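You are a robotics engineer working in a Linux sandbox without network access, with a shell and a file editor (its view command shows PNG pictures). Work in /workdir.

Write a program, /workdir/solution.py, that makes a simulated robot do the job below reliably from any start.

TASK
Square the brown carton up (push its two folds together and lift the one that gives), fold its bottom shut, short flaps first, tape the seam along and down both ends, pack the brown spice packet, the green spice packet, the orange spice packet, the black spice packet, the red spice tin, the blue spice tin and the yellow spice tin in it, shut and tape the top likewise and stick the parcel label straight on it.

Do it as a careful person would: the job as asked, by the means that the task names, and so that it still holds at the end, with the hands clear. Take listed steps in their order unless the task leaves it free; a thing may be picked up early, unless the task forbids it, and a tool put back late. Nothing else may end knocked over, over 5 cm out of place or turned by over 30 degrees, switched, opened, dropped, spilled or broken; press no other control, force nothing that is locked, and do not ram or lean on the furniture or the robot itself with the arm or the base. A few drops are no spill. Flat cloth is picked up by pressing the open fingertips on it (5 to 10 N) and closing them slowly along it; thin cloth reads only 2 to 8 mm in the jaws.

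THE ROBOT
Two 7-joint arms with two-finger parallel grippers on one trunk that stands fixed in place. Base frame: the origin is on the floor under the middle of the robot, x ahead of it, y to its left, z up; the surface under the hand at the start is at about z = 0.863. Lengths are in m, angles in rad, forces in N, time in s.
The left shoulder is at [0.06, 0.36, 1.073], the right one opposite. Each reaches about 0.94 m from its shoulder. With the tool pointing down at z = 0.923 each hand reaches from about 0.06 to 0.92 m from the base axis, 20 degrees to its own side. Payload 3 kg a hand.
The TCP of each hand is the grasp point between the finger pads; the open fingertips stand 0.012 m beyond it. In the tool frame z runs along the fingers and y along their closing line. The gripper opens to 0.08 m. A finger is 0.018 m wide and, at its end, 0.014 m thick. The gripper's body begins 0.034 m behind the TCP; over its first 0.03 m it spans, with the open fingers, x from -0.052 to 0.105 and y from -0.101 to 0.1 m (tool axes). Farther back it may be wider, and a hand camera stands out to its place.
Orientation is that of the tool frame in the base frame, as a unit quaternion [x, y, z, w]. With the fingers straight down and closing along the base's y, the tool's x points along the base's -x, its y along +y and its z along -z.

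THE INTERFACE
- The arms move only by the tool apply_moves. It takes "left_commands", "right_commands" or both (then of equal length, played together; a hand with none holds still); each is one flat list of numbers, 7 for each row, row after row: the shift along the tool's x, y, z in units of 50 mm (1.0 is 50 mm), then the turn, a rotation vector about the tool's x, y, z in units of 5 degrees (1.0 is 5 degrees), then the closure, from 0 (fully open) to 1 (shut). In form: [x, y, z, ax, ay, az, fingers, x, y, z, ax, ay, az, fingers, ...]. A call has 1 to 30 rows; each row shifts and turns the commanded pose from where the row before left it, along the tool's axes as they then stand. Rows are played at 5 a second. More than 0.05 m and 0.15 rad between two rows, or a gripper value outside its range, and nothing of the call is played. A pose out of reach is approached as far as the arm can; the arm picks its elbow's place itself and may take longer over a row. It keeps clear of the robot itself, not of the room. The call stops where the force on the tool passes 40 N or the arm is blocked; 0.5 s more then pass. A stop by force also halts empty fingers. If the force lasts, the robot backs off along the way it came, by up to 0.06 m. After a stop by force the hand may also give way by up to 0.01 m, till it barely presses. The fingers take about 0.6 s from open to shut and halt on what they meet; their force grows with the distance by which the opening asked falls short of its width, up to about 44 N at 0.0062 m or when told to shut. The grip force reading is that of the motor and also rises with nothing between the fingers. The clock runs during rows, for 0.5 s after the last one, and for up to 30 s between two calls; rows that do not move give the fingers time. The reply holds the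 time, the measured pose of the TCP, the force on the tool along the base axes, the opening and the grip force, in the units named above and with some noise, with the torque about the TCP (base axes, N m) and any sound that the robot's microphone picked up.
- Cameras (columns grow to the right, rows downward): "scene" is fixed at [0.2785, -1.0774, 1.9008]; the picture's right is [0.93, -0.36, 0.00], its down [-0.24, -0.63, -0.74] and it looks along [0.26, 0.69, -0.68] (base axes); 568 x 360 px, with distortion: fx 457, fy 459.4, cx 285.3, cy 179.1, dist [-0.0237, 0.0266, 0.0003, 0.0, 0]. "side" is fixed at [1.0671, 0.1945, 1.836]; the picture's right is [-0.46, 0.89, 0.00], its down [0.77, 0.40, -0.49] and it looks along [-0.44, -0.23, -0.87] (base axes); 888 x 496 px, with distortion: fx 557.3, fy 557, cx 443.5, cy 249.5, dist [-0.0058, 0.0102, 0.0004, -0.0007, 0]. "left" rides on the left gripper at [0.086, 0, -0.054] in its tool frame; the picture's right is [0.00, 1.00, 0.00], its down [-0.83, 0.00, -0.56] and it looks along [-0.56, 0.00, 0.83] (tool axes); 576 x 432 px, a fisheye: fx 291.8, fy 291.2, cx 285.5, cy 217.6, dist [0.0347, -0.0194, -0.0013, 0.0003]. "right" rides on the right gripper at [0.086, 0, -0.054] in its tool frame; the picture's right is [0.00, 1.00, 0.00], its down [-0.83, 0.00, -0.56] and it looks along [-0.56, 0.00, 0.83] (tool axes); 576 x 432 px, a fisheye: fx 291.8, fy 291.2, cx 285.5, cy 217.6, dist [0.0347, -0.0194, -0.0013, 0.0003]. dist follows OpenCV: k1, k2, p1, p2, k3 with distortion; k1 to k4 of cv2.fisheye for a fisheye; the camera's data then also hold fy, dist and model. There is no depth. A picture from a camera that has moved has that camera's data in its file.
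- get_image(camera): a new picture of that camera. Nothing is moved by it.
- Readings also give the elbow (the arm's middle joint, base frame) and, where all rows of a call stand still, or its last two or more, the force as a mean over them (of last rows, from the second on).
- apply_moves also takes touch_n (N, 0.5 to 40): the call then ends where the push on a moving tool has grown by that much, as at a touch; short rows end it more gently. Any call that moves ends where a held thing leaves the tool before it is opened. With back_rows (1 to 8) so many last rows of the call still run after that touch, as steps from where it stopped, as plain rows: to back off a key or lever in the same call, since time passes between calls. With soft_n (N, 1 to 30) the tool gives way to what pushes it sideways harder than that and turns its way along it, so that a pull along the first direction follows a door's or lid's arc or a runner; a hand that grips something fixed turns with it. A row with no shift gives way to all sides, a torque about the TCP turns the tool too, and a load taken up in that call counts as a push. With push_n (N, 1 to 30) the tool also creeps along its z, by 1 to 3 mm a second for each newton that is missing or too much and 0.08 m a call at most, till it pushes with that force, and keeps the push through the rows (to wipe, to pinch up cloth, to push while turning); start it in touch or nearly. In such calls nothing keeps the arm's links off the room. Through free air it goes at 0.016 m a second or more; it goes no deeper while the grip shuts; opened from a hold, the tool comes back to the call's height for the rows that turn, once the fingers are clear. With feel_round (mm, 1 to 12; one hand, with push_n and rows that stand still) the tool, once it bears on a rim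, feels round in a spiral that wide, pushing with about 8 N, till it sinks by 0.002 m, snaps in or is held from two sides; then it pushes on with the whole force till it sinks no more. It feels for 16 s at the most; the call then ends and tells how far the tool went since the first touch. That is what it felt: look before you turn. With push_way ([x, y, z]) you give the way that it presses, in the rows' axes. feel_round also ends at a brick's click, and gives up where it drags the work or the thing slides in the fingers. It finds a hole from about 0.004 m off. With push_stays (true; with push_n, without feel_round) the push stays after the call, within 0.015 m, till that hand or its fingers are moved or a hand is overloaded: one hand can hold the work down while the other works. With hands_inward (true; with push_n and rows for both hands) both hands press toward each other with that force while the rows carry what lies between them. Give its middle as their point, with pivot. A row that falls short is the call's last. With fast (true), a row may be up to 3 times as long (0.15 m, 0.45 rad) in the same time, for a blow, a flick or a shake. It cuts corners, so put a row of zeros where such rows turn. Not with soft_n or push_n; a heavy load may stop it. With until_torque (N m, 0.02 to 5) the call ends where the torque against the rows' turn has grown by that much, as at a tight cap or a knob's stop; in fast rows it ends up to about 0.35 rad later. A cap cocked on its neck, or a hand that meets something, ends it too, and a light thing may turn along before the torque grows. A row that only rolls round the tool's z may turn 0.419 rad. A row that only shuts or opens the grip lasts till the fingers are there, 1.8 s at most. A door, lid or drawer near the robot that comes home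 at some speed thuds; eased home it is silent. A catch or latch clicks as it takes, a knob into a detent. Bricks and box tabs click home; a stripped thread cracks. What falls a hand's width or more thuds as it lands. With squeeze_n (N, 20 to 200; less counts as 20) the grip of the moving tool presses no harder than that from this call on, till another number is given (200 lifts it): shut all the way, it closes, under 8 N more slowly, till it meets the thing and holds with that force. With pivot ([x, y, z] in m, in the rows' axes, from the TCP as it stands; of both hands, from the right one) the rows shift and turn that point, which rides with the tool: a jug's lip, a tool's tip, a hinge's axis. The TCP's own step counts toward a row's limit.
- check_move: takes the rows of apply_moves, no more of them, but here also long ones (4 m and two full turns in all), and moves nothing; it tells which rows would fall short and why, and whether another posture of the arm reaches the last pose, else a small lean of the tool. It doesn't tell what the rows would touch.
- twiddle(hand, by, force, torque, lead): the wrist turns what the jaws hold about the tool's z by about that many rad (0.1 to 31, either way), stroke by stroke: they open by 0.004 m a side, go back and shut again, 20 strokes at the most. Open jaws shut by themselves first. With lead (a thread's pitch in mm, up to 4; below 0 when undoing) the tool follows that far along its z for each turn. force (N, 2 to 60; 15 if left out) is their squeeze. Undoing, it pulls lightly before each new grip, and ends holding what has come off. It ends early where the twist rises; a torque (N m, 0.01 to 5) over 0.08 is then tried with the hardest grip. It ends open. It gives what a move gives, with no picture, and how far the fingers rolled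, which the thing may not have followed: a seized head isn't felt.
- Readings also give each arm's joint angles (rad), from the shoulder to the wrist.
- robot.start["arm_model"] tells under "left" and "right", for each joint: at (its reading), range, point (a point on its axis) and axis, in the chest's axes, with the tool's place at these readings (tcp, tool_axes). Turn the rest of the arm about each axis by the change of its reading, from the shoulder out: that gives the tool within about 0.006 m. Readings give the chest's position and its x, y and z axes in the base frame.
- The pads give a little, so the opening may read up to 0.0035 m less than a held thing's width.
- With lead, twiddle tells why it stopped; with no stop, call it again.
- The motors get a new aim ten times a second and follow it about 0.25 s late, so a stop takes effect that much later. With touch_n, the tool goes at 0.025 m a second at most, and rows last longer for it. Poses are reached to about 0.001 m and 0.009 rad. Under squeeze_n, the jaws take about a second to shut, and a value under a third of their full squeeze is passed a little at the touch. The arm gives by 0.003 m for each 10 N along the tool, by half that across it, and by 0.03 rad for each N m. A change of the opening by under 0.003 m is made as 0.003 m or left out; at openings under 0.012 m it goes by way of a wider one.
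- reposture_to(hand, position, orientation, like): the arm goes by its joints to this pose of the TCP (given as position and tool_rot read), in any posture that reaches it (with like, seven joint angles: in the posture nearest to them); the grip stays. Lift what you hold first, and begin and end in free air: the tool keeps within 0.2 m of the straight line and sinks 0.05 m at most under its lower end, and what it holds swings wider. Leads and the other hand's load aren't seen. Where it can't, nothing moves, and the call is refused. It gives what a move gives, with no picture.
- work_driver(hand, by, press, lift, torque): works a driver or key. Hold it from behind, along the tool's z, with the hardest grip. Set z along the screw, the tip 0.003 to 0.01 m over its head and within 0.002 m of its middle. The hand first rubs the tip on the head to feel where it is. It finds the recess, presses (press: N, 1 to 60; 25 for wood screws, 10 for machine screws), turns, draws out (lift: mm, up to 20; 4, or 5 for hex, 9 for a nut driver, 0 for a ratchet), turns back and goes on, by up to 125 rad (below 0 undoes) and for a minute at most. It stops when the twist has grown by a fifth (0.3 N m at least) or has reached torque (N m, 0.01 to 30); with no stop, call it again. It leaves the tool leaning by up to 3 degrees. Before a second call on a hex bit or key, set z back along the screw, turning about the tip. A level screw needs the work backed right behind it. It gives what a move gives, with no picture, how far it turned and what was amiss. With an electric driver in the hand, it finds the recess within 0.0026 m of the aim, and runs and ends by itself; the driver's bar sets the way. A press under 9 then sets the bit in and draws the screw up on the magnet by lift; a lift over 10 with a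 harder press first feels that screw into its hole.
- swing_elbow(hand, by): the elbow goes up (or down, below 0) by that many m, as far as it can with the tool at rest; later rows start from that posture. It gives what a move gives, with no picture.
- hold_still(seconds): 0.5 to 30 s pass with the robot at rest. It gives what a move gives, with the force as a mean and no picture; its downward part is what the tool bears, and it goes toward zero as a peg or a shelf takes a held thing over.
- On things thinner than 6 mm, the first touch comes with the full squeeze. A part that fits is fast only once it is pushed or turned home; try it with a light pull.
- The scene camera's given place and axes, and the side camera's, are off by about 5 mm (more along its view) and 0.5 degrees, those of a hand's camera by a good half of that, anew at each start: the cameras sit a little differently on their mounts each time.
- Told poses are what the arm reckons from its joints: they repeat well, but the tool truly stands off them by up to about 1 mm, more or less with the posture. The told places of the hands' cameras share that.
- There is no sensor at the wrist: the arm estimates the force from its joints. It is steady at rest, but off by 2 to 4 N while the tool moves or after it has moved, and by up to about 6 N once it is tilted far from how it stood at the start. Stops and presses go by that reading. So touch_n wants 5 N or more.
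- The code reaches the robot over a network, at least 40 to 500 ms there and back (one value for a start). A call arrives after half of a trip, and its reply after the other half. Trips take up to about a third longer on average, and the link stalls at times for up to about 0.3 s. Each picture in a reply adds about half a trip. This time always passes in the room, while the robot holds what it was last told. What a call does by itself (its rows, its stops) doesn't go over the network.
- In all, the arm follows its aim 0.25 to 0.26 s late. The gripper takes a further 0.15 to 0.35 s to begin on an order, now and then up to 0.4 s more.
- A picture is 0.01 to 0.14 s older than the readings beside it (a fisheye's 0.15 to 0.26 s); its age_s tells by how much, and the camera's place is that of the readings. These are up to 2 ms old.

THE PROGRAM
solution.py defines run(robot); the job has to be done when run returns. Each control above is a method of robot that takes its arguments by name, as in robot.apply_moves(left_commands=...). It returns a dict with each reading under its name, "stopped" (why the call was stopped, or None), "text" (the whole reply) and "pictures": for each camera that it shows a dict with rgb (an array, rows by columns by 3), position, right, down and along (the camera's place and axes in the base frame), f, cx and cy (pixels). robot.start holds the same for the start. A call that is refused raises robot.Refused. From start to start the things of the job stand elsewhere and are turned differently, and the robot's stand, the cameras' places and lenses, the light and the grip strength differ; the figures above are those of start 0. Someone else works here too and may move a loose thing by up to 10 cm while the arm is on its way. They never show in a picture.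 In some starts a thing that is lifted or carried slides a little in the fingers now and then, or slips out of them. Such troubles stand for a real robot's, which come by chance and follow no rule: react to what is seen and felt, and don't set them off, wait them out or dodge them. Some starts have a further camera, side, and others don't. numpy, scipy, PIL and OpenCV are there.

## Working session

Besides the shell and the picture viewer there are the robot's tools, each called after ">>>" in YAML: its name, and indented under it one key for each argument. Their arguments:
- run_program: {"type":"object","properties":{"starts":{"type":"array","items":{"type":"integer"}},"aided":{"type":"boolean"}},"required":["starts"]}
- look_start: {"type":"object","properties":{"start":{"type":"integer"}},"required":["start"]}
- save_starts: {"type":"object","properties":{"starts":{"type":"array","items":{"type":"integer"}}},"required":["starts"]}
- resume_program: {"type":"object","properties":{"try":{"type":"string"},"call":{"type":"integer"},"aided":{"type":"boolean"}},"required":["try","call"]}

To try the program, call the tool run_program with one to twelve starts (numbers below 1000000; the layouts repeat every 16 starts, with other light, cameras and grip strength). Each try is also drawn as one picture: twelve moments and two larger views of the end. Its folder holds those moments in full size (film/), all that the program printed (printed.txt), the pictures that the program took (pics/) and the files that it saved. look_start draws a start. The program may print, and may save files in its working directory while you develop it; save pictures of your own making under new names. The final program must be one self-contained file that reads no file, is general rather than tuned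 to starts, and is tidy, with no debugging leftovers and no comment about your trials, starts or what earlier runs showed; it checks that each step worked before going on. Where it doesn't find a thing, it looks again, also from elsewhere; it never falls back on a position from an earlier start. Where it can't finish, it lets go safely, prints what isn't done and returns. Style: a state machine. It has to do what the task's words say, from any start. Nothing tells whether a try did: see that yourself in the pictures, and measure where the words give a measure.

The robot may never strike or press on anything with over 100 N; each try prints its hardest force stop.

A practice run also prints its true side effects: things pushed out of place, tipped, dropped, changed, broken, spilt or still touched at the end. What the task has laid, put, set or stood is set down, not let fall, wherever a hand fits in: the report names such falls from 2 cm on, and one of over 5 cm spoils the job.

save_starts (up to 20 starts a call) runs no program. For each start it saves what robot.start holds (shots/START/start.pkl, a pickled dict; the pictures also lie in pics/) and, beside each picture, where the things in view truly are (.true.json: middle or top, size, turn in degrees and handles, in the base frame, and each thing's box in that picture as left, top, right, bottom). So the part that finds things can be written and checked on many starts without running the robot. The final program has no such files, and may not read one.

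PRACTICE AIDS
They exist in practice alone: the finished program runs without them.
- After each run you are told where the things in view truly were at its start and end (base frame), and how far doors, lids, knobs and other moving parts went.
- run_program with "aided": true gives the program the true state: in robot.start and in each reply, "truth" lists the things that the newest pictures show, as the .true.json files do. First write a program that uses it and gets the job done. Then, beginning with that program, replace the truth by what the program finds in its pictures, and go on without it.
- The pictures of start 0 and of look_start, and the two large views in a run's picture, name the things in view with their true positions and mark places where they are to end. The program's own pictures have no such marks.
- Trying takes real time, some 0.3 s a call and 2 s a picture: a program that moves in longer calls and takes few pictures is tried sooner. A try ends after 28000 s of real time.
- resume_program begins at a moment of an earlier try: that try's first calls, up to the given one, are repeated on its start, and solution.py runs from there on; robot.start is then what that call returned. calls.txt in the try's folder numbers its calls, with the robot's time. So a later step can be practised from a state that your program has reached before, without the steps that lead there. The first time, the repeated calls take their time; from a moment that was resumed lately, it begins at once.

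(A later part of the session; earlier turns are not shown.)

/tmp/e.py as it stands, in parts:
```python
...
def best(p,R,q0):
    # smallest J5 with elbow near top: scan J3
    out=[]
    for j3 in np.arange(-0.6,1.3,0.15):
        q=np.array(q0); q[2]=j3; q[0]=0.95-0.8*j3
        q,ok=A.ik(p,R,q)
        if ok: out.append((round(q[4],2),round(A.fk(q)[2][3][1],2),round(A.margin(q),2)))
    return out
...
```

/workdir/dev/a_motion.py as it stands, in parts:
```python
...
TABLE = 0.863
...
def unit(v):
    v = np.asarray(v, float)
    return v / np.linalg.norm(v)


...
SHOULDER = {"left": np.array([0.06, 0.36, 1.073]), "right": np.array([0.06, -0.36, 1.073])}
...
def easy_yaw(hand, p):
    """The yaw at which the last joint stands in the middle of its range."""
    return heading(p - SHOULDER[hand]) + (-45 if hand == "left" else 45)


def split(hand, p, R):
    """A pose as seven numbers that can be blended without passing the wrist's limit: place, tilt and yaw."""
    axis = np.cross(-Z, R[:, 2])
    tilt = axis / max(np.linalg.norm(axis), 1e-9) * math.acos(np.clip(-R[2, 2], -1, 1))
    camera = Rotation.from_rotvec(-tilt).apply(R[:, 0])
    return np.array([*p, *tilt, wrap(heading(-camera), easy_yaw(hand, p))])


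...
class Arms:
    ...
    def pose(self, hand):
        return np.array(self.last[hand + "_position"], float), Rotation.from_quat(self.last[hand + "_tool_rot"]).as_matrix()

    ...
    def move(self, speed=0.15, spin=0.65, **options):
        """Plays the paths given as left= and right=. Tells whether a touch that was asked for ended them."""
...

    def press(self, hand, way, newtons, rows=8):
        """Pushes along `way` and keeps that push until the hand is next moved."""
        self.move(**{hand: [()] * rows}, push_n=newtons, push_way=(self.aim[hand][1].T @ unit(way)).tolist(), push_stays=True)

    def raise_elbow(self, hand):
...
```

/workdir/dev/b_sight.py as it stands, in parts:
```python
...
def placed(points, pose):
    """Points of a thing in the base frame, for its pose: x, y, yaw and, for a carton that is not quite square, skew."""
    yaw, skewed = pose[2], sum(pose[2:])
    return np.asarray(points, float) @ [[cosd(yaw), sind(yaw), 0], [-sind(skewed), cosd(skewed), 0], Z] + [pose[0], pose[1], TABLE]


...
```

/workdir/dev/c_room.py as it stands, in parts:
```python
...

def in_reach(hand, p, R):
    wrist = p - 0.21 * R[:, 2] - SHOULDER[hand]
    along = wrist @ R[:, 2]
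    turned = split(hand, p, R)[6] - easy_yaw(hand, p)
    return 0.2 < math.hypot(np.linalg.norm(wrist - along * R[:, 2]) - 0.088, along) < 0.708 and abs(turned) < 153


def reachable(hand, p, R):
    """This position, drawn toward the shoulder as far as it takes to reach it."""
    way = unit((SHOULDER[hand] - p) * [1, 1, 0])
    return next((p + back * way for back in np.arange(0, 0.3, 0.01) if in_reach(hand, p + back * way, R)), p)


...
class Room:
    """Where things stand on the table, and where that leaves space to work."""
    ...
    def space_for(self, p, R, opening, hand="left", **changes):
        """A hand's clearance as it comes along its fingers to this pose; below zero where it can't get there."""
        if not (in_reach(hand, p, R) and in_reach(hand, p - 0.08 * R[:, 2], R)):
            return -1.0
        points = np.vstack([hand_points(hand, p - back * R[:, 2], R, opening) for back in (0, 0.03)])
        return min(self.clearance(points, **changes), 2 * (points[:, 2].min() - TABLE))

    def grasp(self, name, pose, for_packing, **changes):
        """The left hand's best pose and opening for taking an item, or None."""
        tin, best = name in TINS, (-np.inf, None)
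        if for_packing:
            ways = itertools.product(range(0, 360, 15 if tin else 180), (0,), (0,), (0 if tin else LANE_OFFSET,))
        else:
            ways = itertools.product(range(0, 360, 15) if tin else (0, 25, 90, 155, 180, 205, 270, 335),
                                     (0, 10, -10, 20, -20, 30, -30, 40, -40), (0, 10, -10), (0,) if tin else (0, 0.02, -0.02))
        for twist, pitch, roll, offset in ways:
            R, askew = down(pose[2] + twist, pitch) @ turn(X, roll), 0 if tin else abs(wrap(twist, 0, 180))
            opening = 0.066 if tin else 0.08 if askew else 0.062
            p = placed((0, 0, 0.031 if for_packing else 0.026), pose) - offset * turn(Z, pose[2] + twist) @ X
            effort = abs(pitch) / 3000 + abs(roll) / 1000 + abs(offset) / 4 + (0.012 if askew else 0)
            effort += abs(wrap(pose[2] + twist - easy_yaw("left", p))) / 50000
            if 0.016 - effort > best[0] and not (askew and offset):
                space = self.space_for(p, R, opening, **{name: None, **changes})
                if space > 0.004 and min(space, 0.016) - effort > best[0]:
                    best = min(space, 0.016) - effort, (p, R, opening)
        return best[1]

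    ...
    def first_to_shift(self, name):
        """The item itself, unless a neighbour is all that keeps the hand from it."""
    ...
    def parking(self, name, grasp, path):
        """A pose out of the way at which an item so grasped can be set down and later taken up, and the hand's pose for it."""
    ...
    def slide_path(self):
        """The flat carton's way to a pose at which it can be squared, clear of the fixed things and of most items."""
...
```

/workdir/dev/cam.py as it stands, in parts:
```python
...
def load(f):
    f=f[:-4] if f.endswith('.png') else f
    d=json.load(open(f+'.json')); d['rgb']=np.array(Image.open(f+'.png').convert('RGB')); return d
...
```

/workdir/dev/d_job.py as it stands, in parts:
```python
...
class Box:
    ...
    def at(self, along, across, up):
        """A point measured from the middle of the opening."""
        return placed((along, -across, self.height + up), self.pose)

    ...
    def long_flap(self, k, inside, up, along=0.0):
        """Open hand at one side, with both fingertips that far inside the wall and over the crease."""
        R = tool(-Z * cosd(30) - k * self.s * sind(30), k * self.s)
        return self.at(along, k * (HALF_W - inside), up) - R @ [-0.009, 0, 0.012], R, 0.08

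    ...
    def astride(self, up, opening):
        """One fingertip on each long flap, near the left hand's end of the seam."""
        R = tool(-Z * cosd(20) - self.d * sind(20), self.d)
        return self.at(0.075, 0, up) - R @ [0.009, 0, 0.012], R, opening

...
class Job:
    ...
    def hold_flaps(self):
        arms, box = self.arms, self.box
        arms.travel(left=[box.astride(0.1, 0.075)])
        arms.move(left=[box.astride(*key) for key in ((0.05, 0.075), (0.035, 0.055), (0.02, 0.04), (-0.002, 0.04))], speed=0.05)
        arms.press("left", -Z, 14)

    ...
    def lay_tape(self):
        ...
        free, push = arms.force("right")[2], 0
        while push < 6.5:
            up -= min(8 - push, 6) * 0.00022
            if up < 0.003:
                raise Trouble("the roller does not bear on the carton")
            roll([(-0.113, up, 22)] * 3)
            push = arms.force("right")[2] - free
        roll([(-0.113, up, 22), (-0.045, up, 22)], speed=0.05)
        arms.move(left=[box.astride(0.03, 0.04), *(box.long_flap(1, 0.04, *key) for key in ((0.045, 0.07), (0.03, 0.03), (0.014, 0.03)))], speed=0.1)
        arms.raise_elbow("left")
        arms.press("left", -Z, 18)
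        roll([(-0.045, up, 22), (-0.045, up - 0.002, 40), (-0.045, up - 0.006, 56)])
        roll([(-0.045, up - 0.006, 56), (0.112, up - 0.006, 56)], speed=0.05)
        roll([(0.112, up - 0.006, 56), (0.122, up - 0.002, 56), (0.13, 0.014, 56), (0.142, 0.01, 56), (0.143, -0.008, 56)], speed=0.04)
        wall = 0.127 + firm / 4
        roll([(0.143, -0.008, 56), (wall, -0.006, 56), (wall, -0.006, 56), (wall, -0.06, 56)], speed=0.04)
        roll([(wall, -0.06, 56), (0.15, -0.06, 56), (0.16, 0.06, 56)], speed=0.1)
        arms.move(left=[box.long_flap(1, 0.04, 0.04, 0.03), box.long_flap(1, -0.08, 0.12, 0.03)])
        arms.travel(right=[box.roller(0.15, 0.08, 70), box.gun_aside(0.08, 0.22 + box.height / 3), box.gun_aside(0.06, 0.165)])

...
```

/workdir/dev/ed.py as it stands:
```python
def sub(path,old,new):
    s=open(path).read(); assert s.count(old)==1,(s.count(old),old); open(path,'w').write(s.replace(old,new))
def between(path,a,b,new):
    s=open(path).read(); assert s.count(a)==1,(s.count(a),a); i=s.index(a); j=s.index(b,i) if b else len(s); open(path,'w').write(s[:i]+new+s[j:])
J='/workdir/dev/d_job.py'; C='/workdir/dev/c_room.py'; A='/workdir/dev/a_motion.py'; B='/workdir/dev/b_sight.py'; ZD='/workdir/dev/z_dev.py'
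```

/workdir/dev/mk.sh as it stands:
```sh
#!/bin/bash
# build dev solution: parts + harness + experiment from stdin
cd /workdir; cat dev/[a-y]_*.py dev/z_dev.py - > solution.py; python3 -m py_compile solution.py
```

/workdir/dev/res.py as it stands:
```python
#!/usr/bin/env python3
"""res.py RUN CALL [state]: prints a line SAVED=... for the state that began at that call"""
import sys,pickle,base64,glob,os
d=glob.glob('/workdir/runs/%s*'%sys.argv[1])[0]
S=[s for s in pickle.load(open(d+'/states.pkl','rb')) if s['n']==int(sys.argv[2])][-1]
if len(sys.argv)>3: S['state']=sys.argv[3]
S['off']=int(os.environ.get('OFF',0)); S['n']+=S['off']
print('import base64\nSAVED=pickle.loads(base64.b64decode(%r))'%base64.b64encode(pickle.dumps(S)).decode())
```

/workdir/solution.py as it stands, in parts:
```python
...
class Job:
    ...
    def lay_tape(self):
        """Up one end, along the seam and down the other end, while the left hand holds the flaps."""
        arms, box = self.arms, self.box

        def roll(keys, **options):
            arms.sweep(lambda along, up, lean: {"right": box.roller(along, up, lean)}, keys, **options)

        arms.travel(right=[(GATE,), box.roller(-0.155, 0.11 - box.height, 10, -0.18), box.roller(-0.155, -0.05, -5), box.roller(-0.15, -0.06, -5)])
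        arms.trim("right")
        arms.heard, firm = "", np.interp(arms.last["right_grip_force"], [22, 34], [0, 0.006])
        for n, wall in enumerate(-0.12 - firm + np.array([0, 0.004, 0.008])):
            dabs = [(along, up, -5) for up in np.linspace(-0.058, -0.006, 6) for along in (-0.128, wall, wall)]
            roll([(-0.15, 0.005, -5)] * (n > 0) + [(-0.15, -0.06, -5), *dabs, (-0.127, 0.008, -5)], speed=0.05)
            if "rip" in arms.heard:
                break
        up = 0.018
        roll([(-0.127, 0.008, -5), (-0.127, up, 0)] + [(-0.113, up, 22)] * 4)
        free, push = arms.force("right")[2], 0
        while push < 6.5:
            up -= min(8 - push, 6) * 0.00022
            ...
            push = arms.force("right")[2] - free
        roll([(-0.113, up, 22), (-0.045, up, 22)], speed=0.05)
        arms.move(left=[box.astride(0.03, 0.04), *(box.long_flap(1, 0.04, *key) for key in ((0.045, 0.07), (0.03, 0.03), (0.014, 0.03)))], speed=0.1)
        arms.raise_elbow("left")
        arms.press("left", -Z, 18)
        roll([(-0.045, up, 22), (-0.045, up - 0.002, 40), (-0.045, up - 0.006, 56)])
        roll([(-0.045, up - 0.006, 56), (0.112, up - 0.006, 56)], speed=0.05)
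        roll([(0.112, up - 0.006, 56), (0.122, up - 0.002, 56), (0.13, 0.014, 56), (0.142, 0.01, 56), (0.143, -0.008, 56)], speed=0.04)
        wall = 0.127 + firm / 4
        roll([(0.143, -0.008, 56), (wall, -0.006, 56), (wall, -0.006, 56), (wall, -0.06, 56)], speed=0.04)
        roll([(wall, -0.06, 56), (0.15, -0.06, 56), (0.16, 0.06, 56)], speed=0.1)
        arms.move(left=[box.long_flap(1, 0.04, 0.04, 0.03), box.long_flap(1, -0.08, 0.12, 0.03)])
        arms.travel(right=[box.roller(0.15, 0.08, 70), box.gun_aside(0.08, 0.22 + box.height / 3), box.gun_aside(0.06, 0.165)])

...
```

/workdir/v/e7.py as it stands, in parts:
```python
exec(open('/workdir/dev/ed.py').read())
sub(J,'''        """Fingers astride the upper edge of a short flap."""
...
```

```bash
cd /workdir && cp -r dev dev_bak_097 && cat > /tmp/e1.py <<'EOF'
exec(open('/workdir/dev/ed.py').read())
sub(A,'''    def press(self, hand, way, newtons, rows=8):
        """Pushes along `way` and keeps that push until the hand is next moved."""
        self.move(**{hand: [()] * rows}, push_n=newtons, push_way=(self.aim[hand][1].T @ unit(way)).tolist(), push_stays=True)
''','''    def press_down(self, hand, newtons):
        """Keeps up that push until the hand is next moved. The arm gives, so its aim then lies below where it stands."""
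        self.move(**{hand: [()] * 10}, push_n=newtons, push_way=(self.aim[hand][1].T @ -Z).tolist(), push_stays=True)
        p, R = self.pose(hand)
        self.aim[hand] = p - 0.00092 * newtons * Z, R
''')
sub(J,'arms.press("left", -Z, 14)','arms.press_down("left", 14)')
sub(J,'arms.press("left", -Z, 18)','arms.press_down("left", 18)')
sub(J,'[box.astride(0.03, 0.04), *(box.long_flap(1, 0.04, *key) for key in ((0.045, 0.07), (0.03, 0.03), (0.014, 0.03)))]','[box.astride(0.02, 0.04), *(box.long_flap(1, 0.04, *key) for key in ((0.035, 0.07), (0.02, 0.03), (0.006, 0.03)))]')
sub(J,'[box.long_flap(1, 0.04, 0.04, 0.03), box.long_flap(1, -0.08, 0.12, 0.03)]','[box.long_flap(1, 0.04, 0.03, 0.03), box.long_flap(1, -0.08, 0.11, 0.03)]')
EOF
python3 /tmp/e1.py; cat dev/lc.sh; W=200 dev/lc.sh 097_start70 395 470
```

```text
#!/bin/bash
# compact log: lc.sh RUN FROM TO
d=$(ls -d /workdir/runs/$1* | head -1)
awk -v a=${2:-0} -v b=${3:-99999} '/^#/{n=substr($1,2)+0} n>=a&&n<=b&&!/ img /' $d/log.txt | sed 's/ [a-z]*=[-0-9.]*//g; s/ t90//; s/hand out of reach, approached as far as the arm can//; s/(the readings are from after the stop); the commanded pose is now the measured one//; s/\([0-9]\.[0-9]\{3\}\)[0-9]\([,)]\)/\1\2/g; s/  */ /g' | { [ -n "$C" ] && cat || sed 's/C([^)]*) y[-0-9]*//'; } | cut -c1-${W:-230}
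-- carton (0.540,0.017,176.116,0.572) key 50 
== tape (top, try 0) @395
#396 t833 R(0.465,-0.280,1.254) F(-0.1,0.4,0.7) o0.0800 
#398 t835 R(0.662,-0.400,1.231) F(-0.8,-0.9,0.5) o0.0800 
.. found gun(0.502,-0.418,14.881) 
#400 t845 L(0.469,0.021,1.081) F(0.8,2.3,-0.8) o0.0766 
#401 t848 L(0.469,0.020,0.981) F(-0.3,0.4,8.4) o0.0386 
#402 t850 L(0.469,0.020,0.981) F(-1.5,1.4,14.0) o0.0386 
#403 t854 R(0.552,-0.405,1.039) F(0.9,-0.3,0.6) o0.0500 
.. gun moved (-1,0,-0) score 0.85
#405 t855 R(0.551,-0.405,0.949) F(-0.2,-0.9,1.9) o0.0500 
#406 t856 R(0.550,-0.403,0.948) F(0.6,-1.5,0.5) o0.0500 
.. gun moved (0,1,0) score 0.86
#408 t860 R(0.551,-0.403,0.888) F(1.3,-1.2,2.4) o0.0500 
#409 t862 R(0.570,-0.398,0.888) F(-1.8,-1.4,1.8) o0.0277 
#410 t864 R(0.570,-0.398,0.888) F(-1.7,-1.1,2.7) o0.0221 
#411 t866 R(0.569,-0.398,0.988) F(-0.2,-0.6,-3.4) o0.0221 
#412 t872 R(0.735,0.007,1.071) F(0.6,-0.5,-2.3) o0.0221 
#413 t874 R(0.736,0.008,1.071) F(1.2,-1.2,-2.5) o0.0221 
#414 t880 R(0.713,0.010,1.139) F(1.9,-0.4,-2.8) o0.0227 heard: rip, snap, rip, rip
#415 t882 R(0.619,0.017,1.153) F(1.4,-0.5,3.1) o0.0221 heard: rip
#416 t883 R(0.619,0.017,1.153) F(0.7,-0.4,5.7) o0.0221 
#417 t884 R(0.619,0.017,1.153) F(0.0,0.3,7.9) o0.0221 
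#418 t885 R(0.619,0.017,1.153) F(0.2,0.3,7.8) o0.0221 
#419 t886 R(0.619,0.017,1.153) F(-0.3,0.3,9.7) o0.0221 
#420 t889 R(0.552,0.021,1.152) F(3.2,-1.4,7.6) o0.0223 heard: rip
#421 t893 L(0.513,0.081,0.982) F(0.9,2.3,1.7) o0.0796 
#422 t895 L(0.513,0.081,0.981) F(-3.0,2.0,18.1) o0.0796 
#423 t897 R(0.463,0.026,1.097) F(1.3,-1.9,5.1) o0.0225 
#424 1 R(0.307,0.037,1.096) F(0.8,-1.8,3.8) o0.0227 heard: rip, rip, rip
#425 4 R(0.276,0.039,1.079) F(1.1,-1.6,-1.4) o0.0221 
#426 7 R(0.290,0.038,1.027) F(-3.1,-0.2,-1.4) o0.0233 
#427 9 R(0.258,0.041,1.147) F(1.0,-0.1,-4.9) o0.0233 
#428 t911 L(0.521,0.200,1.083) F(0.0,1.3,-1.7) o0.0798 
#429 t916 R(0.461,-0.247,1.028) F(1.0,-0.4,-1.6) o0.0233 heard: snap
#430 t921 R(0.565,-0.400,0.948) F(0.3,0.0,-3.1) o0.0223 
#431 t922 R(0.566,-0.400,0.948) F(-0.4,-0.5,-3.9) o0.0223 
#432 t924 R(0.566,-0.400,0.890) F(0.7,-1.5,0.3) o0.0221 
#433 t928 R(0.566,-0.401,1.188) F(0.1,-1.1,0.0) o0.0399 
#434 t932 L(0.380,0.146,1.095) F(0.5,2.3,-1.5) o0.0798 R(0.698,-0.111,1.104) F(-0.8,-1.2,1.6) o0.0800 
-- carton (0.540,0.016,176.422,-0.356) key 90 
-- tape 11 13 0 0 31 26 29 30 32 32 32 32 33 32 30 38
!! tape: the tape has gaps
#438 t935 L(0.371,0.161,1.131) F(1.5,1.5,-1.1) o0.0798 
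#439 t937 R(0.707,-0.126,1.140) F(-1.0,-0.6,1.2) o0.0800 
#440 t938 L(0.371,0.161,1.143) F(-0.1,1.1,-2.0) o0.0798 
#441 t938 R(0.707,-0.126,1.143) F(-1.6,-0.1,-0.1) o0.0800 
== tape (top, try 1) @441
#442 t941 L(0.530,0.210,1.311) F(0.4,1.8,-0.6) o0.0798 R(0.530,-0.209,1.312) F(-0.6,-1.7,0.7) o0.0800 
-- carton (0.539,0.016,176.562,0.160) key 90 
#445 t945 R(0.466,-0.279,1.254) F(0.4,0.2,1.3) o0.0800 
#447 t947 R(0.662,-0.399,1.231) F(0.2,-0.9,1.5) o0.0800 
.. found gun(0.508,-0.417,14.957) 
#449 t957 L(0.378,0.143,1.102) F(-0.2,2.0,-1.2) o0.0798 R(0.699,-0.111,1.103) F(-0.8,-0.1,0.7) o0.0800 
-- carton (0.539,0.016,176.365,-0.276) key 90 
-- tape 11 13 0 0 31 26 29 31 31 32 32 33 33 32 31 36
#452 t960 L(0.468,0.020,1.079) F(-0.4,2.7,-0.7) o0.0766 
#453 t963 L(0.468,0.020,0.981) F(-0.5,3.5,9.1) o0.0397 
#454 t965 L(0.468,0.020,0.981) F(-3.2,3.7,15.7) o0.0397 
#455 t971 R(0.556,-0.403,1.039) F(0.0,-1.4,2.0) o0.0489 
.. gun moved (-2,0,-0) score 0.85
#457 t973 R(0.554,-0.402,0.949) F(-0.2,0.1,2.3) o0.0489 
#458 t974 R(0.556,-0.403,0.948) F(-0.8,-1.1,1.9) o0.0489 
.. gun moved (1,1,0) score 0.86
#460 t977 R(0.555,-0.403,0.888) F(0.3,-1.4,2.7) o0.0489 
#461 t980 R(0.575,-0.399,0.888) F(-1.2,-1.0,1.1) o0.0279 
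#462 t982 R(0.575,-0.399,0.888) F(-0.9,0.1,1.1) o0.0221 
#463 t983 R(0.574,-0.398,0.988) F(-0.3,-1.0,-3.3) o0.0221 
#464 t990 R(0.737,0.006,1.069) F(0.7,-0.8,-2.5) o0.0221 
#465 t991 R(0.736,0.007,1.070) F(0.2,-0.8,-2.7) o0.0221 
#466 t997 R(0.713,0.009,1.139) F(0.4,-1.3,-3.2) o0.0229 heard: rip, snap, rip, rip
#467 t999 R(0.619,0.015,1.153) F(1.5,-1.1,4.2) o0.0221 heard: rip
#468 t1000 R(0.618,0.015,1.153) F(1.2,-1.2,6.3) o0.0221 
#469 t1001 R(0.618,0.015,1.153) F(0.4,-1.1,8.6) o0.0221 
#470 t1002 R(0.618,0.015,1.153) F(0.0,-1.0,10.6) o0.0221 
```

```bash
cd /workdir && cat > /tmp/e2.py <<'EOF'
exec(open('/workdir/dev/ed.py').read())
sub(J,'''        arms.heard, firm = "", np.interp(arms.last["right_grip_force"], [22, 34], [0, 0.006])
        for n, wall in enumerate(-0.12 - firm + np.array([0, 0.004, 0.008])):
''','''        arms.heard, grip = "", arms.last["right_grip_force"]  # In a weak grip the gun yields, so it is pressed on deeper.
        for n, wall in enumerate(np.interp(grip, [22, 34], [-0.12, -0.126]) + np.array([0, 0.004, 0.008])):
''')
between(J,'        wall = 0.127 + firm / 4\n','        arms.move(left=[box.long_flap(1, 0.04, 0.03, 0.03)','''        arms.heard, wall = "", np.interp(grip, [21, 28, 34], [0.123, 0.127, 0.1285])
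        roll([(0.143, -0.008, 56), (wall, -0.006, 56), (wall, -0.006, 56), (wall, -0.06, 56)], speed=0.04)
        for deeper in wall - np.array([0.005, 0.009]):
            if "rip" not in arms.heard:
                dabs = [(along, up, 56) for up in np.linspace(-0.006, -0.06, 6) for along in (0.135, deeper, deeper)]
                roll([(wall, -0.06, 56), (0.143, -0.06, 56), (0.143, -0.008, 56), *dabs, (wall, -0.06, 56)], speed=0.05)
        roll([(wall, -0.06, 56), (0.15, -0.06, 56), (0.16, 0.06, 56)], speed=0.1)
''')
EOF
python3 /tmp/e2.py; (dev/res.py 097_start70 395; echo "def run(robot): dev(robot,SAVED,until='label',hook=lambda j,r:None)") | dev/mk.sh; python3 -c "import ast;ast.parse(open('solution.py').read())"; grep -n "grip_force" runs/097_start70/readings.txt | sed -n '1p' | cut -c1-100
```

```text
1:{"n": 1, "tag": "survey", "left_position": [0.4663, 0.2397, 1.2526], "left_tool_rot": [-0.001, 0.9
```

>>> resume_program:
  try: "097_start70"
  call: 395

```text
start 70: the program ran to its end; ended at 935 s after 42 calls; force stops 0; side effects: none; picture: runs/098_start70/film.png
truly, at the start (base frame, m): brown carton middle [0.635, -0.093, 0.865], turned -168.0 degrees; spice packet middle [0.708, 0.224, 0.882], turned -28.0 degrees; brown carton inside top [0.626, -0.049, 0.951], turned -168.0 degrees; spice packet middle [0.566, 0.283, 0.882], turned 103.0 degrees; spice packet middle [0.859, 0.293, 0.882], turned -109.0 degrees; spice packet middle [0.709, 0.305, 0.882], turned -5.0 degrees; spice tin middle [0.523, 0.145, 0.882], turned 130.0 degrees; spice tin middle [0.701, 0.403, 0.882], turned -22.0 degrees; spice tin middle [0.463, 0.252, 0.882], turned -148.0 degrees; parcel label middle [0.7, -0.567, 0.938], turned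 -86.0 degrees; brown carton back top flap middle [0.488, -0.22, 0.875], turned to 0.0 degrees (shut 90.0, open 0.0); brown carton back wall middle [0.469, -0.128, 0.875], turned to 178.0 degrees (shut 90.0, open 0.0); brown carton front top flap middle [0.655, -0.185, 0.865], turned to 0.0 degrees (shut 90.0, open 0.0); brown carton left top flap middle [0.688, -0.174, 0.872], turned to 0.0 degrees (shut 90.0, open 0.0); brown carton right top flap middle [0.453, -0.223, 0.868], turned to -0.0 degrees (shut 90.0, open 0.0); brown carton left wall middle [0.67, -0.086, 0.872], turned to 2.0 degrees (shut 90.0, open 0.0)
truly, at the end (base frame, m): brown carton middle [0.533, -0.07, 0.915], turned 176.0 degrees; spice packet middle [0.629, 0.055, 0.889], turned -75.0 degrees; brown carton inside top [0.539, 0.016, 0.871], turned 176.0 degrees; spice packet middle [0.449, 0.067, 0.889], turned -102.0 degrees; spice packet middle [0.495, 0.06, 0.889], turned -101.0 degrees; spice packet middle [0.557, 0.054, 0.887], turned 86.0 degrees; spice tin middle [0.627, -0.018, 0.89], turned 97.0 degrees; spice tin middle [0.45, -0.007, 0.89], turned -83.0 degrees; spice tin middle [0.543, -0.014, 0.886], turned 179.0 degrees; parcel label middle [0.7, -0.567, 0.938], turned -86.0 degrees; brown carton left top flap middle [0.617, 0.011, 0.962], turned to 90.0 degrees (shut 90.0, open 0.0); brown carton right top flap middle [0.46, 0.021, 0.962], turned to 90.0 degrees (shut 90.0, open 0.0); brown carton left wall middle [0.66, 0.008, 0.915], turned to 89.8 degrees (shut 90.0, open 0.0); brown carton front top flap middle [0.536, -0.027, 0.966], turned to 90.3 degrees (shut 90.0, open 0.0); brown carton back top flap middle [0.542, 0.06, 0.966], turned to 90.3 degrees (shut 90.0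, open 0.0); brown carton right wall middle [0.417, 0.024, 0.915], turned to 89.8 degrees (shut 90.0, open 0.0)
truly, parts that move: brown carton back top flap turns from 90 (shut) to 0 (open) degrees: 0 at the start, 0 to 90.3 on the way, 90.3 at the end; brown carton back wall turns from 90 (shut) to 0 (open) degrees: 178 at the start, 48.6 to 178 on the way, 90.2 at the end; brown carton front top flap turns from 90 (shut) to 0 (open) degrees: 0 at the start, 0 to 90.3 on the way, 90.3 at the end; brown carton left top flap turns from 90 (shut) to 0 (open) degrees: 0 at the start, -1.5 to 119.9 on the way, 90 at the end; brown carton right top flap turns from 90 (shut) to 0 (open) degrees: -0 at the start, -0.2 to 118.1 on the way, 90 at the end; brown carton left wall turns from 90 (shut) to 0 (open) degrees: 2 at the start, 2 to 131.4 on the way, 89.8 at the end; brown carton left bottom flap turns from 90 (shut) to 0 (open) degrees: 0 at the start, 0 to 117.5 on the way, 89.7 at the end; brown carton front bottom flap turns from 90 (shut) to 0 (open) degrees: 0 at the start, 0 to 90.3 on the way, 90 at the end
```

```bash
cd /workdir && W=200 dev/lc.sh 098_start70 395 470
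```

```text
#396 hold_still t830 L(0.530,0.208,1.312) F(0.1,1.7,-0.7) o0.0796 R(0.529,-0.210,1.312) F(0.9,-1.6,0.9) o0.0800 
== tape (top, try 0) @396
#397 t833 R(0.466,-0.280,1.253) F(0.5,0.3,0.9) o0.0800 
#399 t836 R(0.661,-0.399,1.231) F(-0.8,-0.4,0.2) o0.0800 
.. found gun(0.502,-0.418,14.803) 
#401 t846 L(0.469,0.020,1.080) F(0.1,1.4,-0.4) o0.0766 
#402 t849 L(0.469,0.020,0.981) F(0.1,1.1,8.7) o0.0386 
#403 t851 L(0.469,0.020,0.981) F(-1.1,2.6,14.1) o0.0386 
#404 t855 R(0.552,-0.405,1.039) F(0.3,-0.8,1.5) o0.0500 
.. gun moved (-1,1,-0) score 0.84
#406 t857 R(0.550,-0.405,0.949) F(0.0,-0.9,0.7) o0.0500 
#407 t858 R(0.551,-0.404,0.947) F(-0.1,-1.9,1.3) o0.0500 
.. gun moved (0,0,0) score 0.85
#409 t861 R(0.551,-0.404,0.887) F(0.7,0.0,2.3) o0.0500 
#410 t864 R(0.570,-0.398,0.887) F(-0.5,-0.2,0.9) o0.0279 
#411 t866 R(0.570,-0.398,0.888) F(-1.0,-0.2,1.0) o0.0221 
#412 t868 R(0.570,-0.399,0.987) F(0.0,-0.4,-3.4) o0.0221 
#413 t874 R(0.737,0.007,1.072) F(0.9,-0.1,-2.9) o0.0221 
#414 t875 R(0.735,0.008,1.070) F(1.0,-0.5,-1.9) o0.0221 
#415 t882 R(0.712,0.009,1.138) F(2.2,-0.9,-3.2) o0.0229 heard: rip, snap, rip, rip
#416 t884 R(0.617,0.016,1.153) F(2.0,-0.8,5.1) o0.0221 heard: rip
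#417 t885 R(0.617,0.016,1.153) F(1.6,-0.8,6.7) o0.0221 
#418 t886 R(0.617,0.016,1.153) F(0.1,-1.4,10.2) o0.0221 
#419 t887 R(0.617,0.016,1.153) F(0.2,-1.4,10.2) o0.0221 
#420 t888 R(0.616,0.016,1.153) F(0.2,-1.6,12.4) o0.0221 
#421 t890 R(0.549,0.020,1.150) F(3.2,-1.2,7.8) o0.0225 heard: rip
#422 t895 L(0.513,0.081,0.986) F(0.5,2.7,-1.0) o0.0798 
#423 t897 L(0.513,0.081,0.982) F(-3.7,2.1,19.6) o0.0794 
#424 t899 R(0.461,0.026,1.094) F(1.2,-1.6,5.3) o0.0227 
#425 3 R(0.305,0.037,1.092) F(1.5,-1.1,4.0) o0.0231 heard: rip, rip, rip
#426 6 R(0.275,0.039,1.074) F(1.3,-1.2,-2.1) o0.0221 heard: rip
#427 9 R(0.294,0.038,1.022) F(-2.3,-1.6,-1.3) o0.0241 heard: rip
#428 t911 R(0.257,0.041,1.142) F(0.7,-0.7,-4.4) o0.0241 
#429 t913 L(0.522,0.199,1.090) F(0.2,1.5,-1.5) o0.0798 
#430 t918 R(0.461,-0.246,1.025) F(0.7,-1.1,-1.8) o0.0241 heard: snap
#431 t923 R(0.566,-0.399,0.945) F(1.3,-0.4,-3.1) o0.0227 
#432 t924 R(0.565,-0.400,0.948) F(0.1,-0.1,-4.6) o0.0227 
#433 t926 R(0.566,-0.399,0.889) F(0.2,-2.2,-0.2) o0.0221 
#434 t930 R(0.565,-0.400,1.187) F(-1.0,-0.1,1.3) o0.0399 
#435 t934 L(0.381,0.145,1.112) F(0.7,1.3,-1.4) o0.0798 R(0.698,-0.111,1.103) F(-1.1,-0.2,0.4) o0.0800 
-- carton (0.540,0.016,176.403,-0.240) key 90 
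-- tape 11 13 17 16 33 28 30 31 32 33 33 33 34 33 30 39
== label (top, try 0) @437
== end @437
```

```bash
cd /workdir && sed -i 's/np.interp(grip, \[21, 28, 34\], \[0.123, 0.127, 0.1285\])/0.1295/' solution.py && grep -n "0.1295" solution.py
```

```text
1452:        arms.heard, wall = "", 0.1295
```

>>> resume_program:
  try: "097_start70"
  call: 395

```text
start 70: the program ran to its end; ended at 946 s after 46 calls; force stops 0; side effects: none; picture: runs/099_start70/film.png
truly, at the start (base frame, m): brown carton middle [0.635, -0.093, 0.865], turned -168.0 degrees; spice packet middle [0.708, 0.224, 0.882], turned -28.0 degrees; brown carton inside top [0.626, -0.049, 0.951], turned -168.0 degrees; spice packet middle [0.566, 0.283, 0.882], turned 103.0 degrees; spice packet middle [0.859, 0.293, 0.882], turned -109.0 degrees; spice packet middle [0.709, 0.305, 0.882], turned -5.0 degrees; spice tin middle [0.523, 0.145, 0.882], turned 130.0 degrees; spice tin middle [0.701, 0.403, 0.882], turned -22.0 degrees; spice tin middle [0.463, 0.252, 0.882], turned -148.0 degrees; parcel label middle [0.7, -0.567, 0.938], turned -86.0 degrees; brown carton back top flap middle [0.488, -0.22, 0.875], turned to 0.0 degrees (shut 90.0, open 0.0); brown carton back wall middle [0.469, -0.128, 0.875], turned to 178.0 degrees (shut 90.0, open 0.0); brown carton front top flap middle [0.655, -0.185, 0.865], turned to 0.0 degrees (shut 90.0, open 0.0); brown carton left top flap middle [0.688, -0.174, 0.872], turned to 0.0 degrees (shut 90.0, open 0.0); brown carton right top flap middle [0.453, -0.223, 0.868], turned to -0.0 degrees (shut 90.0, open 0.0); brown carton left wall middle [0.67, -0.086, 0.872], turned to 2.0 degrees (shut 90.0, open 0.0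)
truly, at the end (base frame, m): brown carton middle [0.533, -0.071, 0.915], turned 176.0 degrees; spice packet middle [0.448, 0.066, 0.889], turned -101.0 degrees; spice packet middle [0.495, 0.06, 0.889], turned -101.0 degrees; parcel label middle [0.7, -0.567, 0.938], turned -86.0 degrees; brown carton left top flap middle [0.617, 0.011, 0.962], turned to 90.0 degrees (shut 90.0, open 0.0); brown carton right top flap middle [0.46, 0.021, 0.962], turned to 90.0 degrees (shut 90.0, open 0.0); brown carton left wall middle [0.66, 0.008, 0.915], turned to 89.8 degrees (shut 90.0, open 0.0); brown carton front top flap middle [0.536, -0.027, 0.966], turned to 90.2 degrees (shut 90.0, open 0.0); brown carton back top flap middle [0.541, 0.06, 0.966], turned to 90.3 degrees (shut 90.0, open 0.0); brown carton right wall middle [0.417, 0.024, 0.915], turned to 89.8 degrees (shut 90.0, open 0.0); brown carton back wall middle [0.544, 0.103, 0.915], turned to 90.2 degrees (shut 90.0, open 0.0); carton leaflet middle [0.928, -0.041, 0.996], turned -87.0 degrees; red tape gun middle [0.592, -0.375, 0.892], turned 15.0 degrees
truly, parts that move: brown carton back top flap turns from 90 (shut) to 0 (open) degrees: 0 at the start, 0 to 90.3 on the way, 90.3 at the end; brown carton back wall turns from 90 (shut) to 0 (open) degrees: 178 at the start, 90.2 to 178 on the way, 90.2 at the end; brown carton front top flap turns from 90 (shut) to 0 (open) degrees: 0 at the start, 0 to 90.3 on the way, 90.2 at the end; brown carton left top flap turns from 90 (shut) to 0 (open) degrees: 0 at the start, 0 to 90 on the way, 90 at the end; brown carton right top flap turns from 90 (shut) to 0 (open) degrees: -0 at the start, -0 to 90 on the way, 90 at the end; brown carton left wall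 turns from 90 (shut) to 0 (open) degrees: 2 at the start, 2 to 89.8 on the way, 89.8 at the end; brown carton right wall turns from 90 (shut) to 0 (open) degrees: 89.8 at the start, 89.8 to 89.8 on the way, 89.8 at the end; brown carton front bottom flap turns from 90 (shut) to 0 (open) degrees: 90 at the start, 90 to 90 on the way, 90 at the end
```

```bash
cd /workdir && W=200 dev/lc.sh 099_start70 420 450
```

```text
#420 t888 R(0.619,0.016,1.153) F(0.0,-0.1,9.8) o0.0221 
#421 t889 R(0.619,0.016,1.153) F(0.1,-0.1,9.8) o0.0221 
#422 t890 R(0.618,0.016,1.153) F(0.5,0.0,10.9) o0.0221 
#423 t892 R(0.551,0.020,1.152) F(2.1,-0.8,7.1) o0.0223 heard: rip
#424 t897 L(0.514,0.081,0.985) F(-0.2,1.5,-1.8) o0.0800 
#425 t899 L(0.513,0.081,0.981) F(-5.0,0.8,19.4) o0.0798 
#426 1 R(0.463,0.025,1.097) F(1.5,-1.9,4.5) o0.0227 
#427 5 R(0.306,0.036,1.095) F(2.3,-1.2,3.8) o0.0227 heard: rip, rip, rip
#428 8 R(0.275,0.039,1.079) F(0.3,-2.2,-1.4) o0.0221 
#429 t910 R(0.288,0.037,1.027) F(-1.5,-1.0,-1.9) o0.0231 
#430 t917 R(0.283,0.038,1.038) F(0.8,-1.7,-1.2) o0.0237 heard: rip, rip
#431 t920 R(0.288,0.037,1.027) F(1.9,-0.3,-3.3) o0.0239 
#432 t922 R(0.259,0.040,1.147) F(2.1,-0.9,-4.2) o0.0239 
#433 t924 L(0.522,0.200,1.090) F(1.0,0.9,-1.5) o0.0800 
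#434 t929 R(0.462,-0.248,1.029) F(0.5,-1.6,-1.8) o0.0239 heard: snap
#435 t934 R(0.567,-0.400,0.949) F(0.3,-1.3,-2.5) o0.0227 
#436 t935 R(0.565,-0.399,0.947) F(0.7,-1.3,-3.2) o0.0227 
#437 t938 R(0.565,-0.400,0.890) F(-0.1,0.3,-0.8) o0.0221 
#438 t942 R(0.565,-0.400,1.187) F(0.0,-0.7,-0.7) o0.0399 
#439 t945 L(0.381,0.146,1.112) F(0.3,2.2,-1.6) o0.0800 R(0.698,-0.111,1.103) F(-1.3,-1.3,0.5) o0.0800 
-- carton (0.540,0.016,176.455,-0.319) key 90 
-- tape 12 12 17 16 33 29 31 31 32 33 34 34 34 33 31 37
== label (top, try 0) @441
== end @441
```

```bash
cd /workdir; cat v/t25.py; W=200 dev/lc.sh 097_start66 0 40; cat dev/kin.py | head -60
```

```text
exec(open('/workdir/dev/ov.py').read())
S=pickle.load(open('/workdir/runs/097_start66/states.pkl','rb')); s=S[-1]
room=Room(); room.at=dict(s['at']); room.corner=s['corner']; print({k:np.round(v,3) for k,v in room.at.items() if k in('green','leaflet','orange')})
def stretch(p,R):
    w=p-0.21*R[:,2]-SHOULDER['left']; a=w@R[:,2]; return math.hypot(np.linalg.norm(w-a*R[:,2])-0.088,a)
tips=block(-0.009, 0.009, -0.014, 0.014, 0.012, 0.012); out=[]
for off in (0,0.013):
  best=[]
  for yaw,pitch,roll in itertools.product(range(0,360,10),(-14,0,14),range(-50,51,5)):
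    R=down(yaw,pitch)@turn(X,roll); c=tips@R.T
    p=placed((-off,0,0.039),room.at['green'])-c[c[:,2]<c[:,2].min()+0.001].mean(0)
    pts=np.vstack([hand_points('left',p-b*R[:,2],R,0) for b in (0,0.03)])
    sp=min(room.clearance(pts,green=None),2*(pts[:,2].min()-TABLE)); tr=split('left',p,R)[6]-easy_yaw('left',p)
    if sp>0.004 and abs(tr)<153: best.append((round(stretch(p,R),4),yaw,pitch,roll,round(sp,3)))
  print(off,sorted(best)[:5])
best=[]
pose=room.at['green']
for twist,pitch,roll,offset in itertools.product(range(0,360,15),range(-60,61,10),range(-50,51,10),(0,0.02,-0.02,0.028,-0.028)):
    if abs(wrap(twist,0,180))>30: continue
    R=down(pose[2]+twist,pitch)@turn(X,roll); p=placed((offset,0,0.028),pose)
    if stretch(p,R)>0.73: continue
    pts=np.vstack([hand_points('left',p-b*R[:,2],R,0.08) for b in (0,0.03)])
    sp=min(room.clearance(pts,green=None),2*(pts[:,2].min()-TABLE))
    best.append((round(stretch(p,R),4),twist,pitch,roll,offset,round(sp,3)))
print(sorted(best)[:6]); print(sorted(b for b in best if b[-1]>0)[:6])
== survey (bottom, try 0) @0
#1 t2 L(0.466,0.240,1.253) F(0.8,0.4,-0.2) o0.0799 R(0.466,-0.279,1.253) F(-1.6,-0.7,-0.3) o0.0799 
#4 t6 L(0.707,0.200,1.239) F(-0.2,0.3,-0.4) o0.0799 R(0.661,-0.400,1.230) F(1.4,-0.1,-0.9) o0.0799 
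#7 t10 L(0.536,0.284,1.223) F(0.1,2.1,-0.9) o0.0799 R(0.536,-0.344,1.223) F(-0.8,-1.1,-1.3) o0.0799 
.. found 
== clear (bottom, try 0) @9
#10 t28 L(0.858,0.166,0.962) F(0.1,-0.6,1.9) o0.0630 
.. green moved (-11,-9,4) score 0.00
!! clear: not where it was: green
#13 t32 L(0.843,0.167,0.999) F(0.9,-0.7,-0.5) o0.0779 
#14 t34 R(0.535,-0.338,1.262) F(-0.5,-0.5,-0.9) o0.0799 
#15 t35 L(0.843,0.167,1.142) F(0.4,0.3,-0.1) o0.0779 
#16 t36 R(0.535,-0.338,1.262) F(-0.3,0.2,-0.4) o0.0799 
== clear (bottom, try 1) @16
#17 t43 L(0.466,0.240,1.253) F(0.6,2.3,-0.5) o0.0779 
#19 t46 L(0.707,0.200,1.239) F(-0.3,0.7,0.0) o0.0779 
.. found 
!! clear: there is no room to shift: green
#22 t51 L(0.706,0.200,1.280) F(1.6,1.6,-0.9) o0.0779 
#23 t53 R(0.534,-0.332,1.301) F(1.0,0.0,-0.6) o0.0799 
#24 t54 L(0.706,0.200,1.279) F(1.9,1.6,-0.7) o0.0779 
#25 t55 R(0.534,-0.332,1.301) F(0.9,0.3,-0.5) o0.0799 
== clear (bottom, try 2) @25
#26 t58 L(0.466,0.238,1.252) F(0.2,1.2,-0.4) o0.0779 
#28 t60 L(0.707,0.199,1.239) F(-0.5,1.3,0.2) o0.0779 
.. found 
!! clear: there is no room to shift: green
#31 t65 L(0.706,0.199,1.279) F(0.5,0.9,-0.6) o0.0779 
#32 t68 R(0.533,-0.325,1.341) F(0.5,-0.9,-1.4) o0.0799 
#33 t68 L(0.706,0.199,1.279) F(0.5,0.8,-0.6) o0.0779 
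#34 t69 R(0.533,-0.325,1.342) F(0.3,-0.8,-1.2) o0.0799 
== clear (bottom, try 3) @34
#35 t72 L(0.467,0.240,1.253) F(0.9,0.3,-0.2) o0.0779 
#37 t75 L(0.708,0.200,1.238) F(1.8,1.1,-0.6) o0.0779 
.. found 
!! clear: there is no room to shift: green
#40 t80 L(0.706,0.200,1.278) F(0.5,0.4,0.1) o0.0779 
import pickle,numpy as np,math
from scipy.spatial.transform import Rotation as Ro
_s=pickle.load(open('/workdir/shots/12/start.pkl','rb'))
CH=np.array(_s['chest position'])
def rot(a,t):
    x,y,z=a; c,s=math.cos(t),math.sin(t); C=1-c
    return np.array([[c+x*x*C,x*y*C-z*s,x*z*C+y*s],[y*x*C+z*s,c+y*y*C,y*z*C-x*s],[z*x*C-y*s,z*y*C+x*s,c+z*z*C]])
class Arm:
    def __init__(s,h):
        m=_s['arm_model'][h]; s.at=np.array(m['at']); s.ax=np.array(m['axis']); s.ax/=np.linalg.norm(s.ax,axis=1)[:,None]
        s.pt=np.array(m['point'])+CH; s.tcp=np.array(m['tcp'])+CH; s.R=Ro.from_matrix(np.array(m['tool_axes']).T).as_matrix(); s.rg=np.array(m['range']); s.h=h
    def fk(s,q):
        R=np.eye(3); t=np.zeros(3); P=[];A=[]
        for i in range(7):
            P.append(R@s.pt[i]+t); A.append(R@s.ax[i])
            Q=rot(s.ax[i],q[i]-s.at[i]); t=t+R@(s.pt[i]-Q@s.pt[i]); R=R@Q
        return R@s.tcp+t,R@s.R,np.array(P),np.array(A)
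    def ik(s,p,R,q,it=60,pull=0.0):
        q=np.array(q,float); mid=s.rg.mean(1); half=(s.rg[:,1]-s.rg[:,0])/2
        for k in range(it):
            c,C,P,A=s.fk(q); e=np.r_[p-c,0.3*Ro.from_matrix(R@C.T).as_rotvec()]
            if np.linalg.norm(e)<2e-4 and (pull==0 or k>10): return q,True
            J=np.r_[np.cross(A,c-P).T,0.3*A.T]; Ji=J.T@np.linalg.inv(J@J.T+1e-4*np.eye(6))
            d=Ji@e
            if pull and k<10:
                u=(q-mid)/half; d+=(np.eye(7)-Ji@J)@(-pull*u**7)
            m=np.abs(d).max(); q=np.clip(q+d*min(1,0.4/max(m,1e-9)),s.rg[:,0],s.rg[:,1])
        return q,np.linalg.norm(e)<1e-3
    def margin(s,q): return np.minimum(q-s.rg[:,0],s.rg[:,1]-q).min()
    def sols(s,p,R,n=40,seed=0):
        g=np.random.default_rng(seed); o=[]
        for _ in range(n):
            q,ok=s.ik(p,R,g.uniform(s.rg[:,0],s.rg[:,1]),pull=0.3)
            if ok: o.append(q)
        return sorted(o,key=lambda q:-s.margin(q))
    def show(s,q):
        c,C,P,A=s.fk(q); return 'q=%s m=%.2f elb=%s wr=%s'%(np.round(q,2).tolist(),s.margin(q),np.round(P[3],2).tolist(),np.round(P[4],2).tolist())
ARM={h:Arm(h) for h in('left','right')}
def follow(h,poses,q,pull=0.2):
    a=ARM[h]; o=[]
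    for p,R in poses:
        q,ok=a.ik(np.array(p,float),R,q,pull=pull); o.append((q,ok))
    return o
def balls(h,q):
    "spheres (centre, radius) covering the arm"
    c,C,P,A=ARM[h].fk(q); o=[]
    def seg(p,q,r,n): o.extend((p+(q-p)*t,r) for t in np.linspace(0,1,n))
    seg(P[1]-[0,0,0.25],P[1],0.07,3); seg(P[1],P[2],0.065,5); seg(P[2],P[3],0.065,2)
    f=P[4]-A[4]*np.dot(P[4]-P[3],A[4]); seg(P[3],f,0.062,2); seg(f,P[4],0.058,7)
    w=c-0.207*C[:,2]; seg(P[4],w,0.058,2); seg(w-0.04*C[:,2],c-0.12*C[:,2],0.047,4)
    seg(c+C@[0,-0.075,-0.068],c+C@[0,0.075,-0.068],0.033,5); o.append((c+C@[0.09,0,-0.066],0.026)); o.append((c+C@[-0.04,0,-0.063],0.024)); o.append((c+C@[0,0,-0.01],0.02))
    return np.array([x[0] for x in o]),np.array([x[1] for x in o])
def gap(a,b): return (np.linalg.norm(a[0][:,None]-b[0][None],axis=2)-a[1][:,None]-b[1][None]).min()
```

```bash
cd /workdir && python3 v/t25.py
```

```text
{'leaflet': array([ 0.842, -0.132, -2.028]), 'green': array([  0.993,   0.185, 153.109]), 'orange': array([ 0.819,  0.233, -5.741])}
0 [(0.7364, 70, 14, 50, np.float64(0.006)), (0.7364, 250, -14, -50, np.float64(0.006)), (0.7365, 90, -14, 50, np.float64(0.006)), (0.7365, 270, 14, -50, np.float64(0.006)), (0.7368, 80, -14, 50, np.float64(0.006))]
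0.013 [(0.7488, 70, 14, 50, np.float64(0.006)), (0.7488, 250, -14, -50, np.float64(0.006)), (0.7489, 270, 14, -50, np.float64(0.006)), (0.7491, 80, -14, 50, np.float64(0.006)), (0.7491, 260, 14, -50, np.float64(0.006))]
[(0.7128, 0, -60, 30, 0.028, np.float64(-0.135)), (0.7128, 15, -60, -10, 0.028, np.float64(-0.103)), (0.7128, 30, -60, 0, 0.028, np.float64(-0.098)), (0.7128, 150, 40, -50, 0.028, np.float64(-0.105)), (0.7128, 165, 50, -40, 0.028, np.float64(-0.106)), (0.7128, 165, 50, -30, 0.028, np.float64(-0.062))]
[(0.7142, 0, -50, 10, 0.028, np.float64(0.002)), (0.7218, 0, -50, 10, 0.02, np.float64(0.004)), (0.7221, 15, -50, 0, 0.02, np.float64(0.002)), (0.7231, 0, -40, 10, 0.028, np.float64(0.012)), (0.7231, 30, -40, -10, 0.028, np.float64(0.012)), (0.7245, 15, -40, 0, 0.028, np.float64(0.022))]
```

```bash
cd /workdir && cat > /tmp/e3.py <<'EOF'
exec(open('/workdir/dev/ed.py').read())
between(C,'def in_reach(hand, p, R):','def reachable(','''def spare_reach(hand, p, R):
    """How much farther the arm could stretch from this pose; below zero where it can't take it."""
    wrist = p - 0.21 * R[:, 2] - SHOULDER[hand]
    along = wrist @ R[:, 2]
    stretch = math.hypot(np.linalg.norm(wrist - along * R[:, 2]) - 0.088, along)
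    turned = split(hand, p, R)[6] - easy_yaw(hand, p)
    return 0.72 - stretch if stretch > 0.2 and abs(turned) < 153 else -1.0


def in_reach(hand, p, R):
    return spare_reach(hand, p, R) > 0.012


''')
sub(C,'''        """A hand's clearance as it comes along its fingers to this pose; below zero where it can't get there."""
        if not (in_reach(hand, p, R) and in_reach(hand, p - 0.08 * R[:, 2], R)):
            return -1.0
''','''        """A hand's clearance as it comes along its fingers to this pose, or what is left of the arm's reach if that is less."""
        spare = min(spare_reach(hand, p - back * R[:, 2], R) for back in (0, 0.08))
        if spare < 0:
            return spare
''')
sub(C,"2 * (points[:, 2].min() - TABLE))","2 * (points[:, 2].min() - TABLE), spare)")
sub(C,"(0, 10, -10, 20, -20, 30, -30, 40, -40), (0, 10, -10), (0,) if tin else (0, 0.02, -0.02))","sorted(range(-50, 51, 10), key=abs), (0, 10, -10), (0,) if tin else (0, 0.02, -0.02, 0.028, -0.028))")
sub(C,"p = placed((0, 0, 0.031 if for_packing else 0.026), pose)","p = placed((0, 0, 0.031 if for_packing or abs(pitch) > 40 else 0.026), pose)")
sub(C,"if 0.016 - effort > best[0] and not (askew and offset):",'if 0.016 - effort > best[0] and not (askew and offset) and (in_reach("left", p, R) or not for_packing):')
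EOF
python3 /tmp/e3.py; cat > v/t26.py <<'EOF'
exec(open('/workdir/dev/ov.py').read())
import time
S=pickle.load(open('/workdir/runs/097_start66/states.pkl','rb')); s=S[-1]
room=Room(); room.at=dict(s['at']); room.corner=s['corner']; room.form=s['form']
t=time.time(); g=room.grasp('green',room.at['green'],False); print(time.time()-t)
if g:
    print(np.round(g[0],3),np.round(g[1][:,2],2),g[2],spare_reach('left',*g[:2]),room.space_for(*g,green=None))
    t=time.time(); print(room.parking('green',g,room.slide_path()),time.time()-t)
print(room.first_to_shift('green'))
EOF
python3 v/t26.py
```

```text
0.17802834510803223
brown
```

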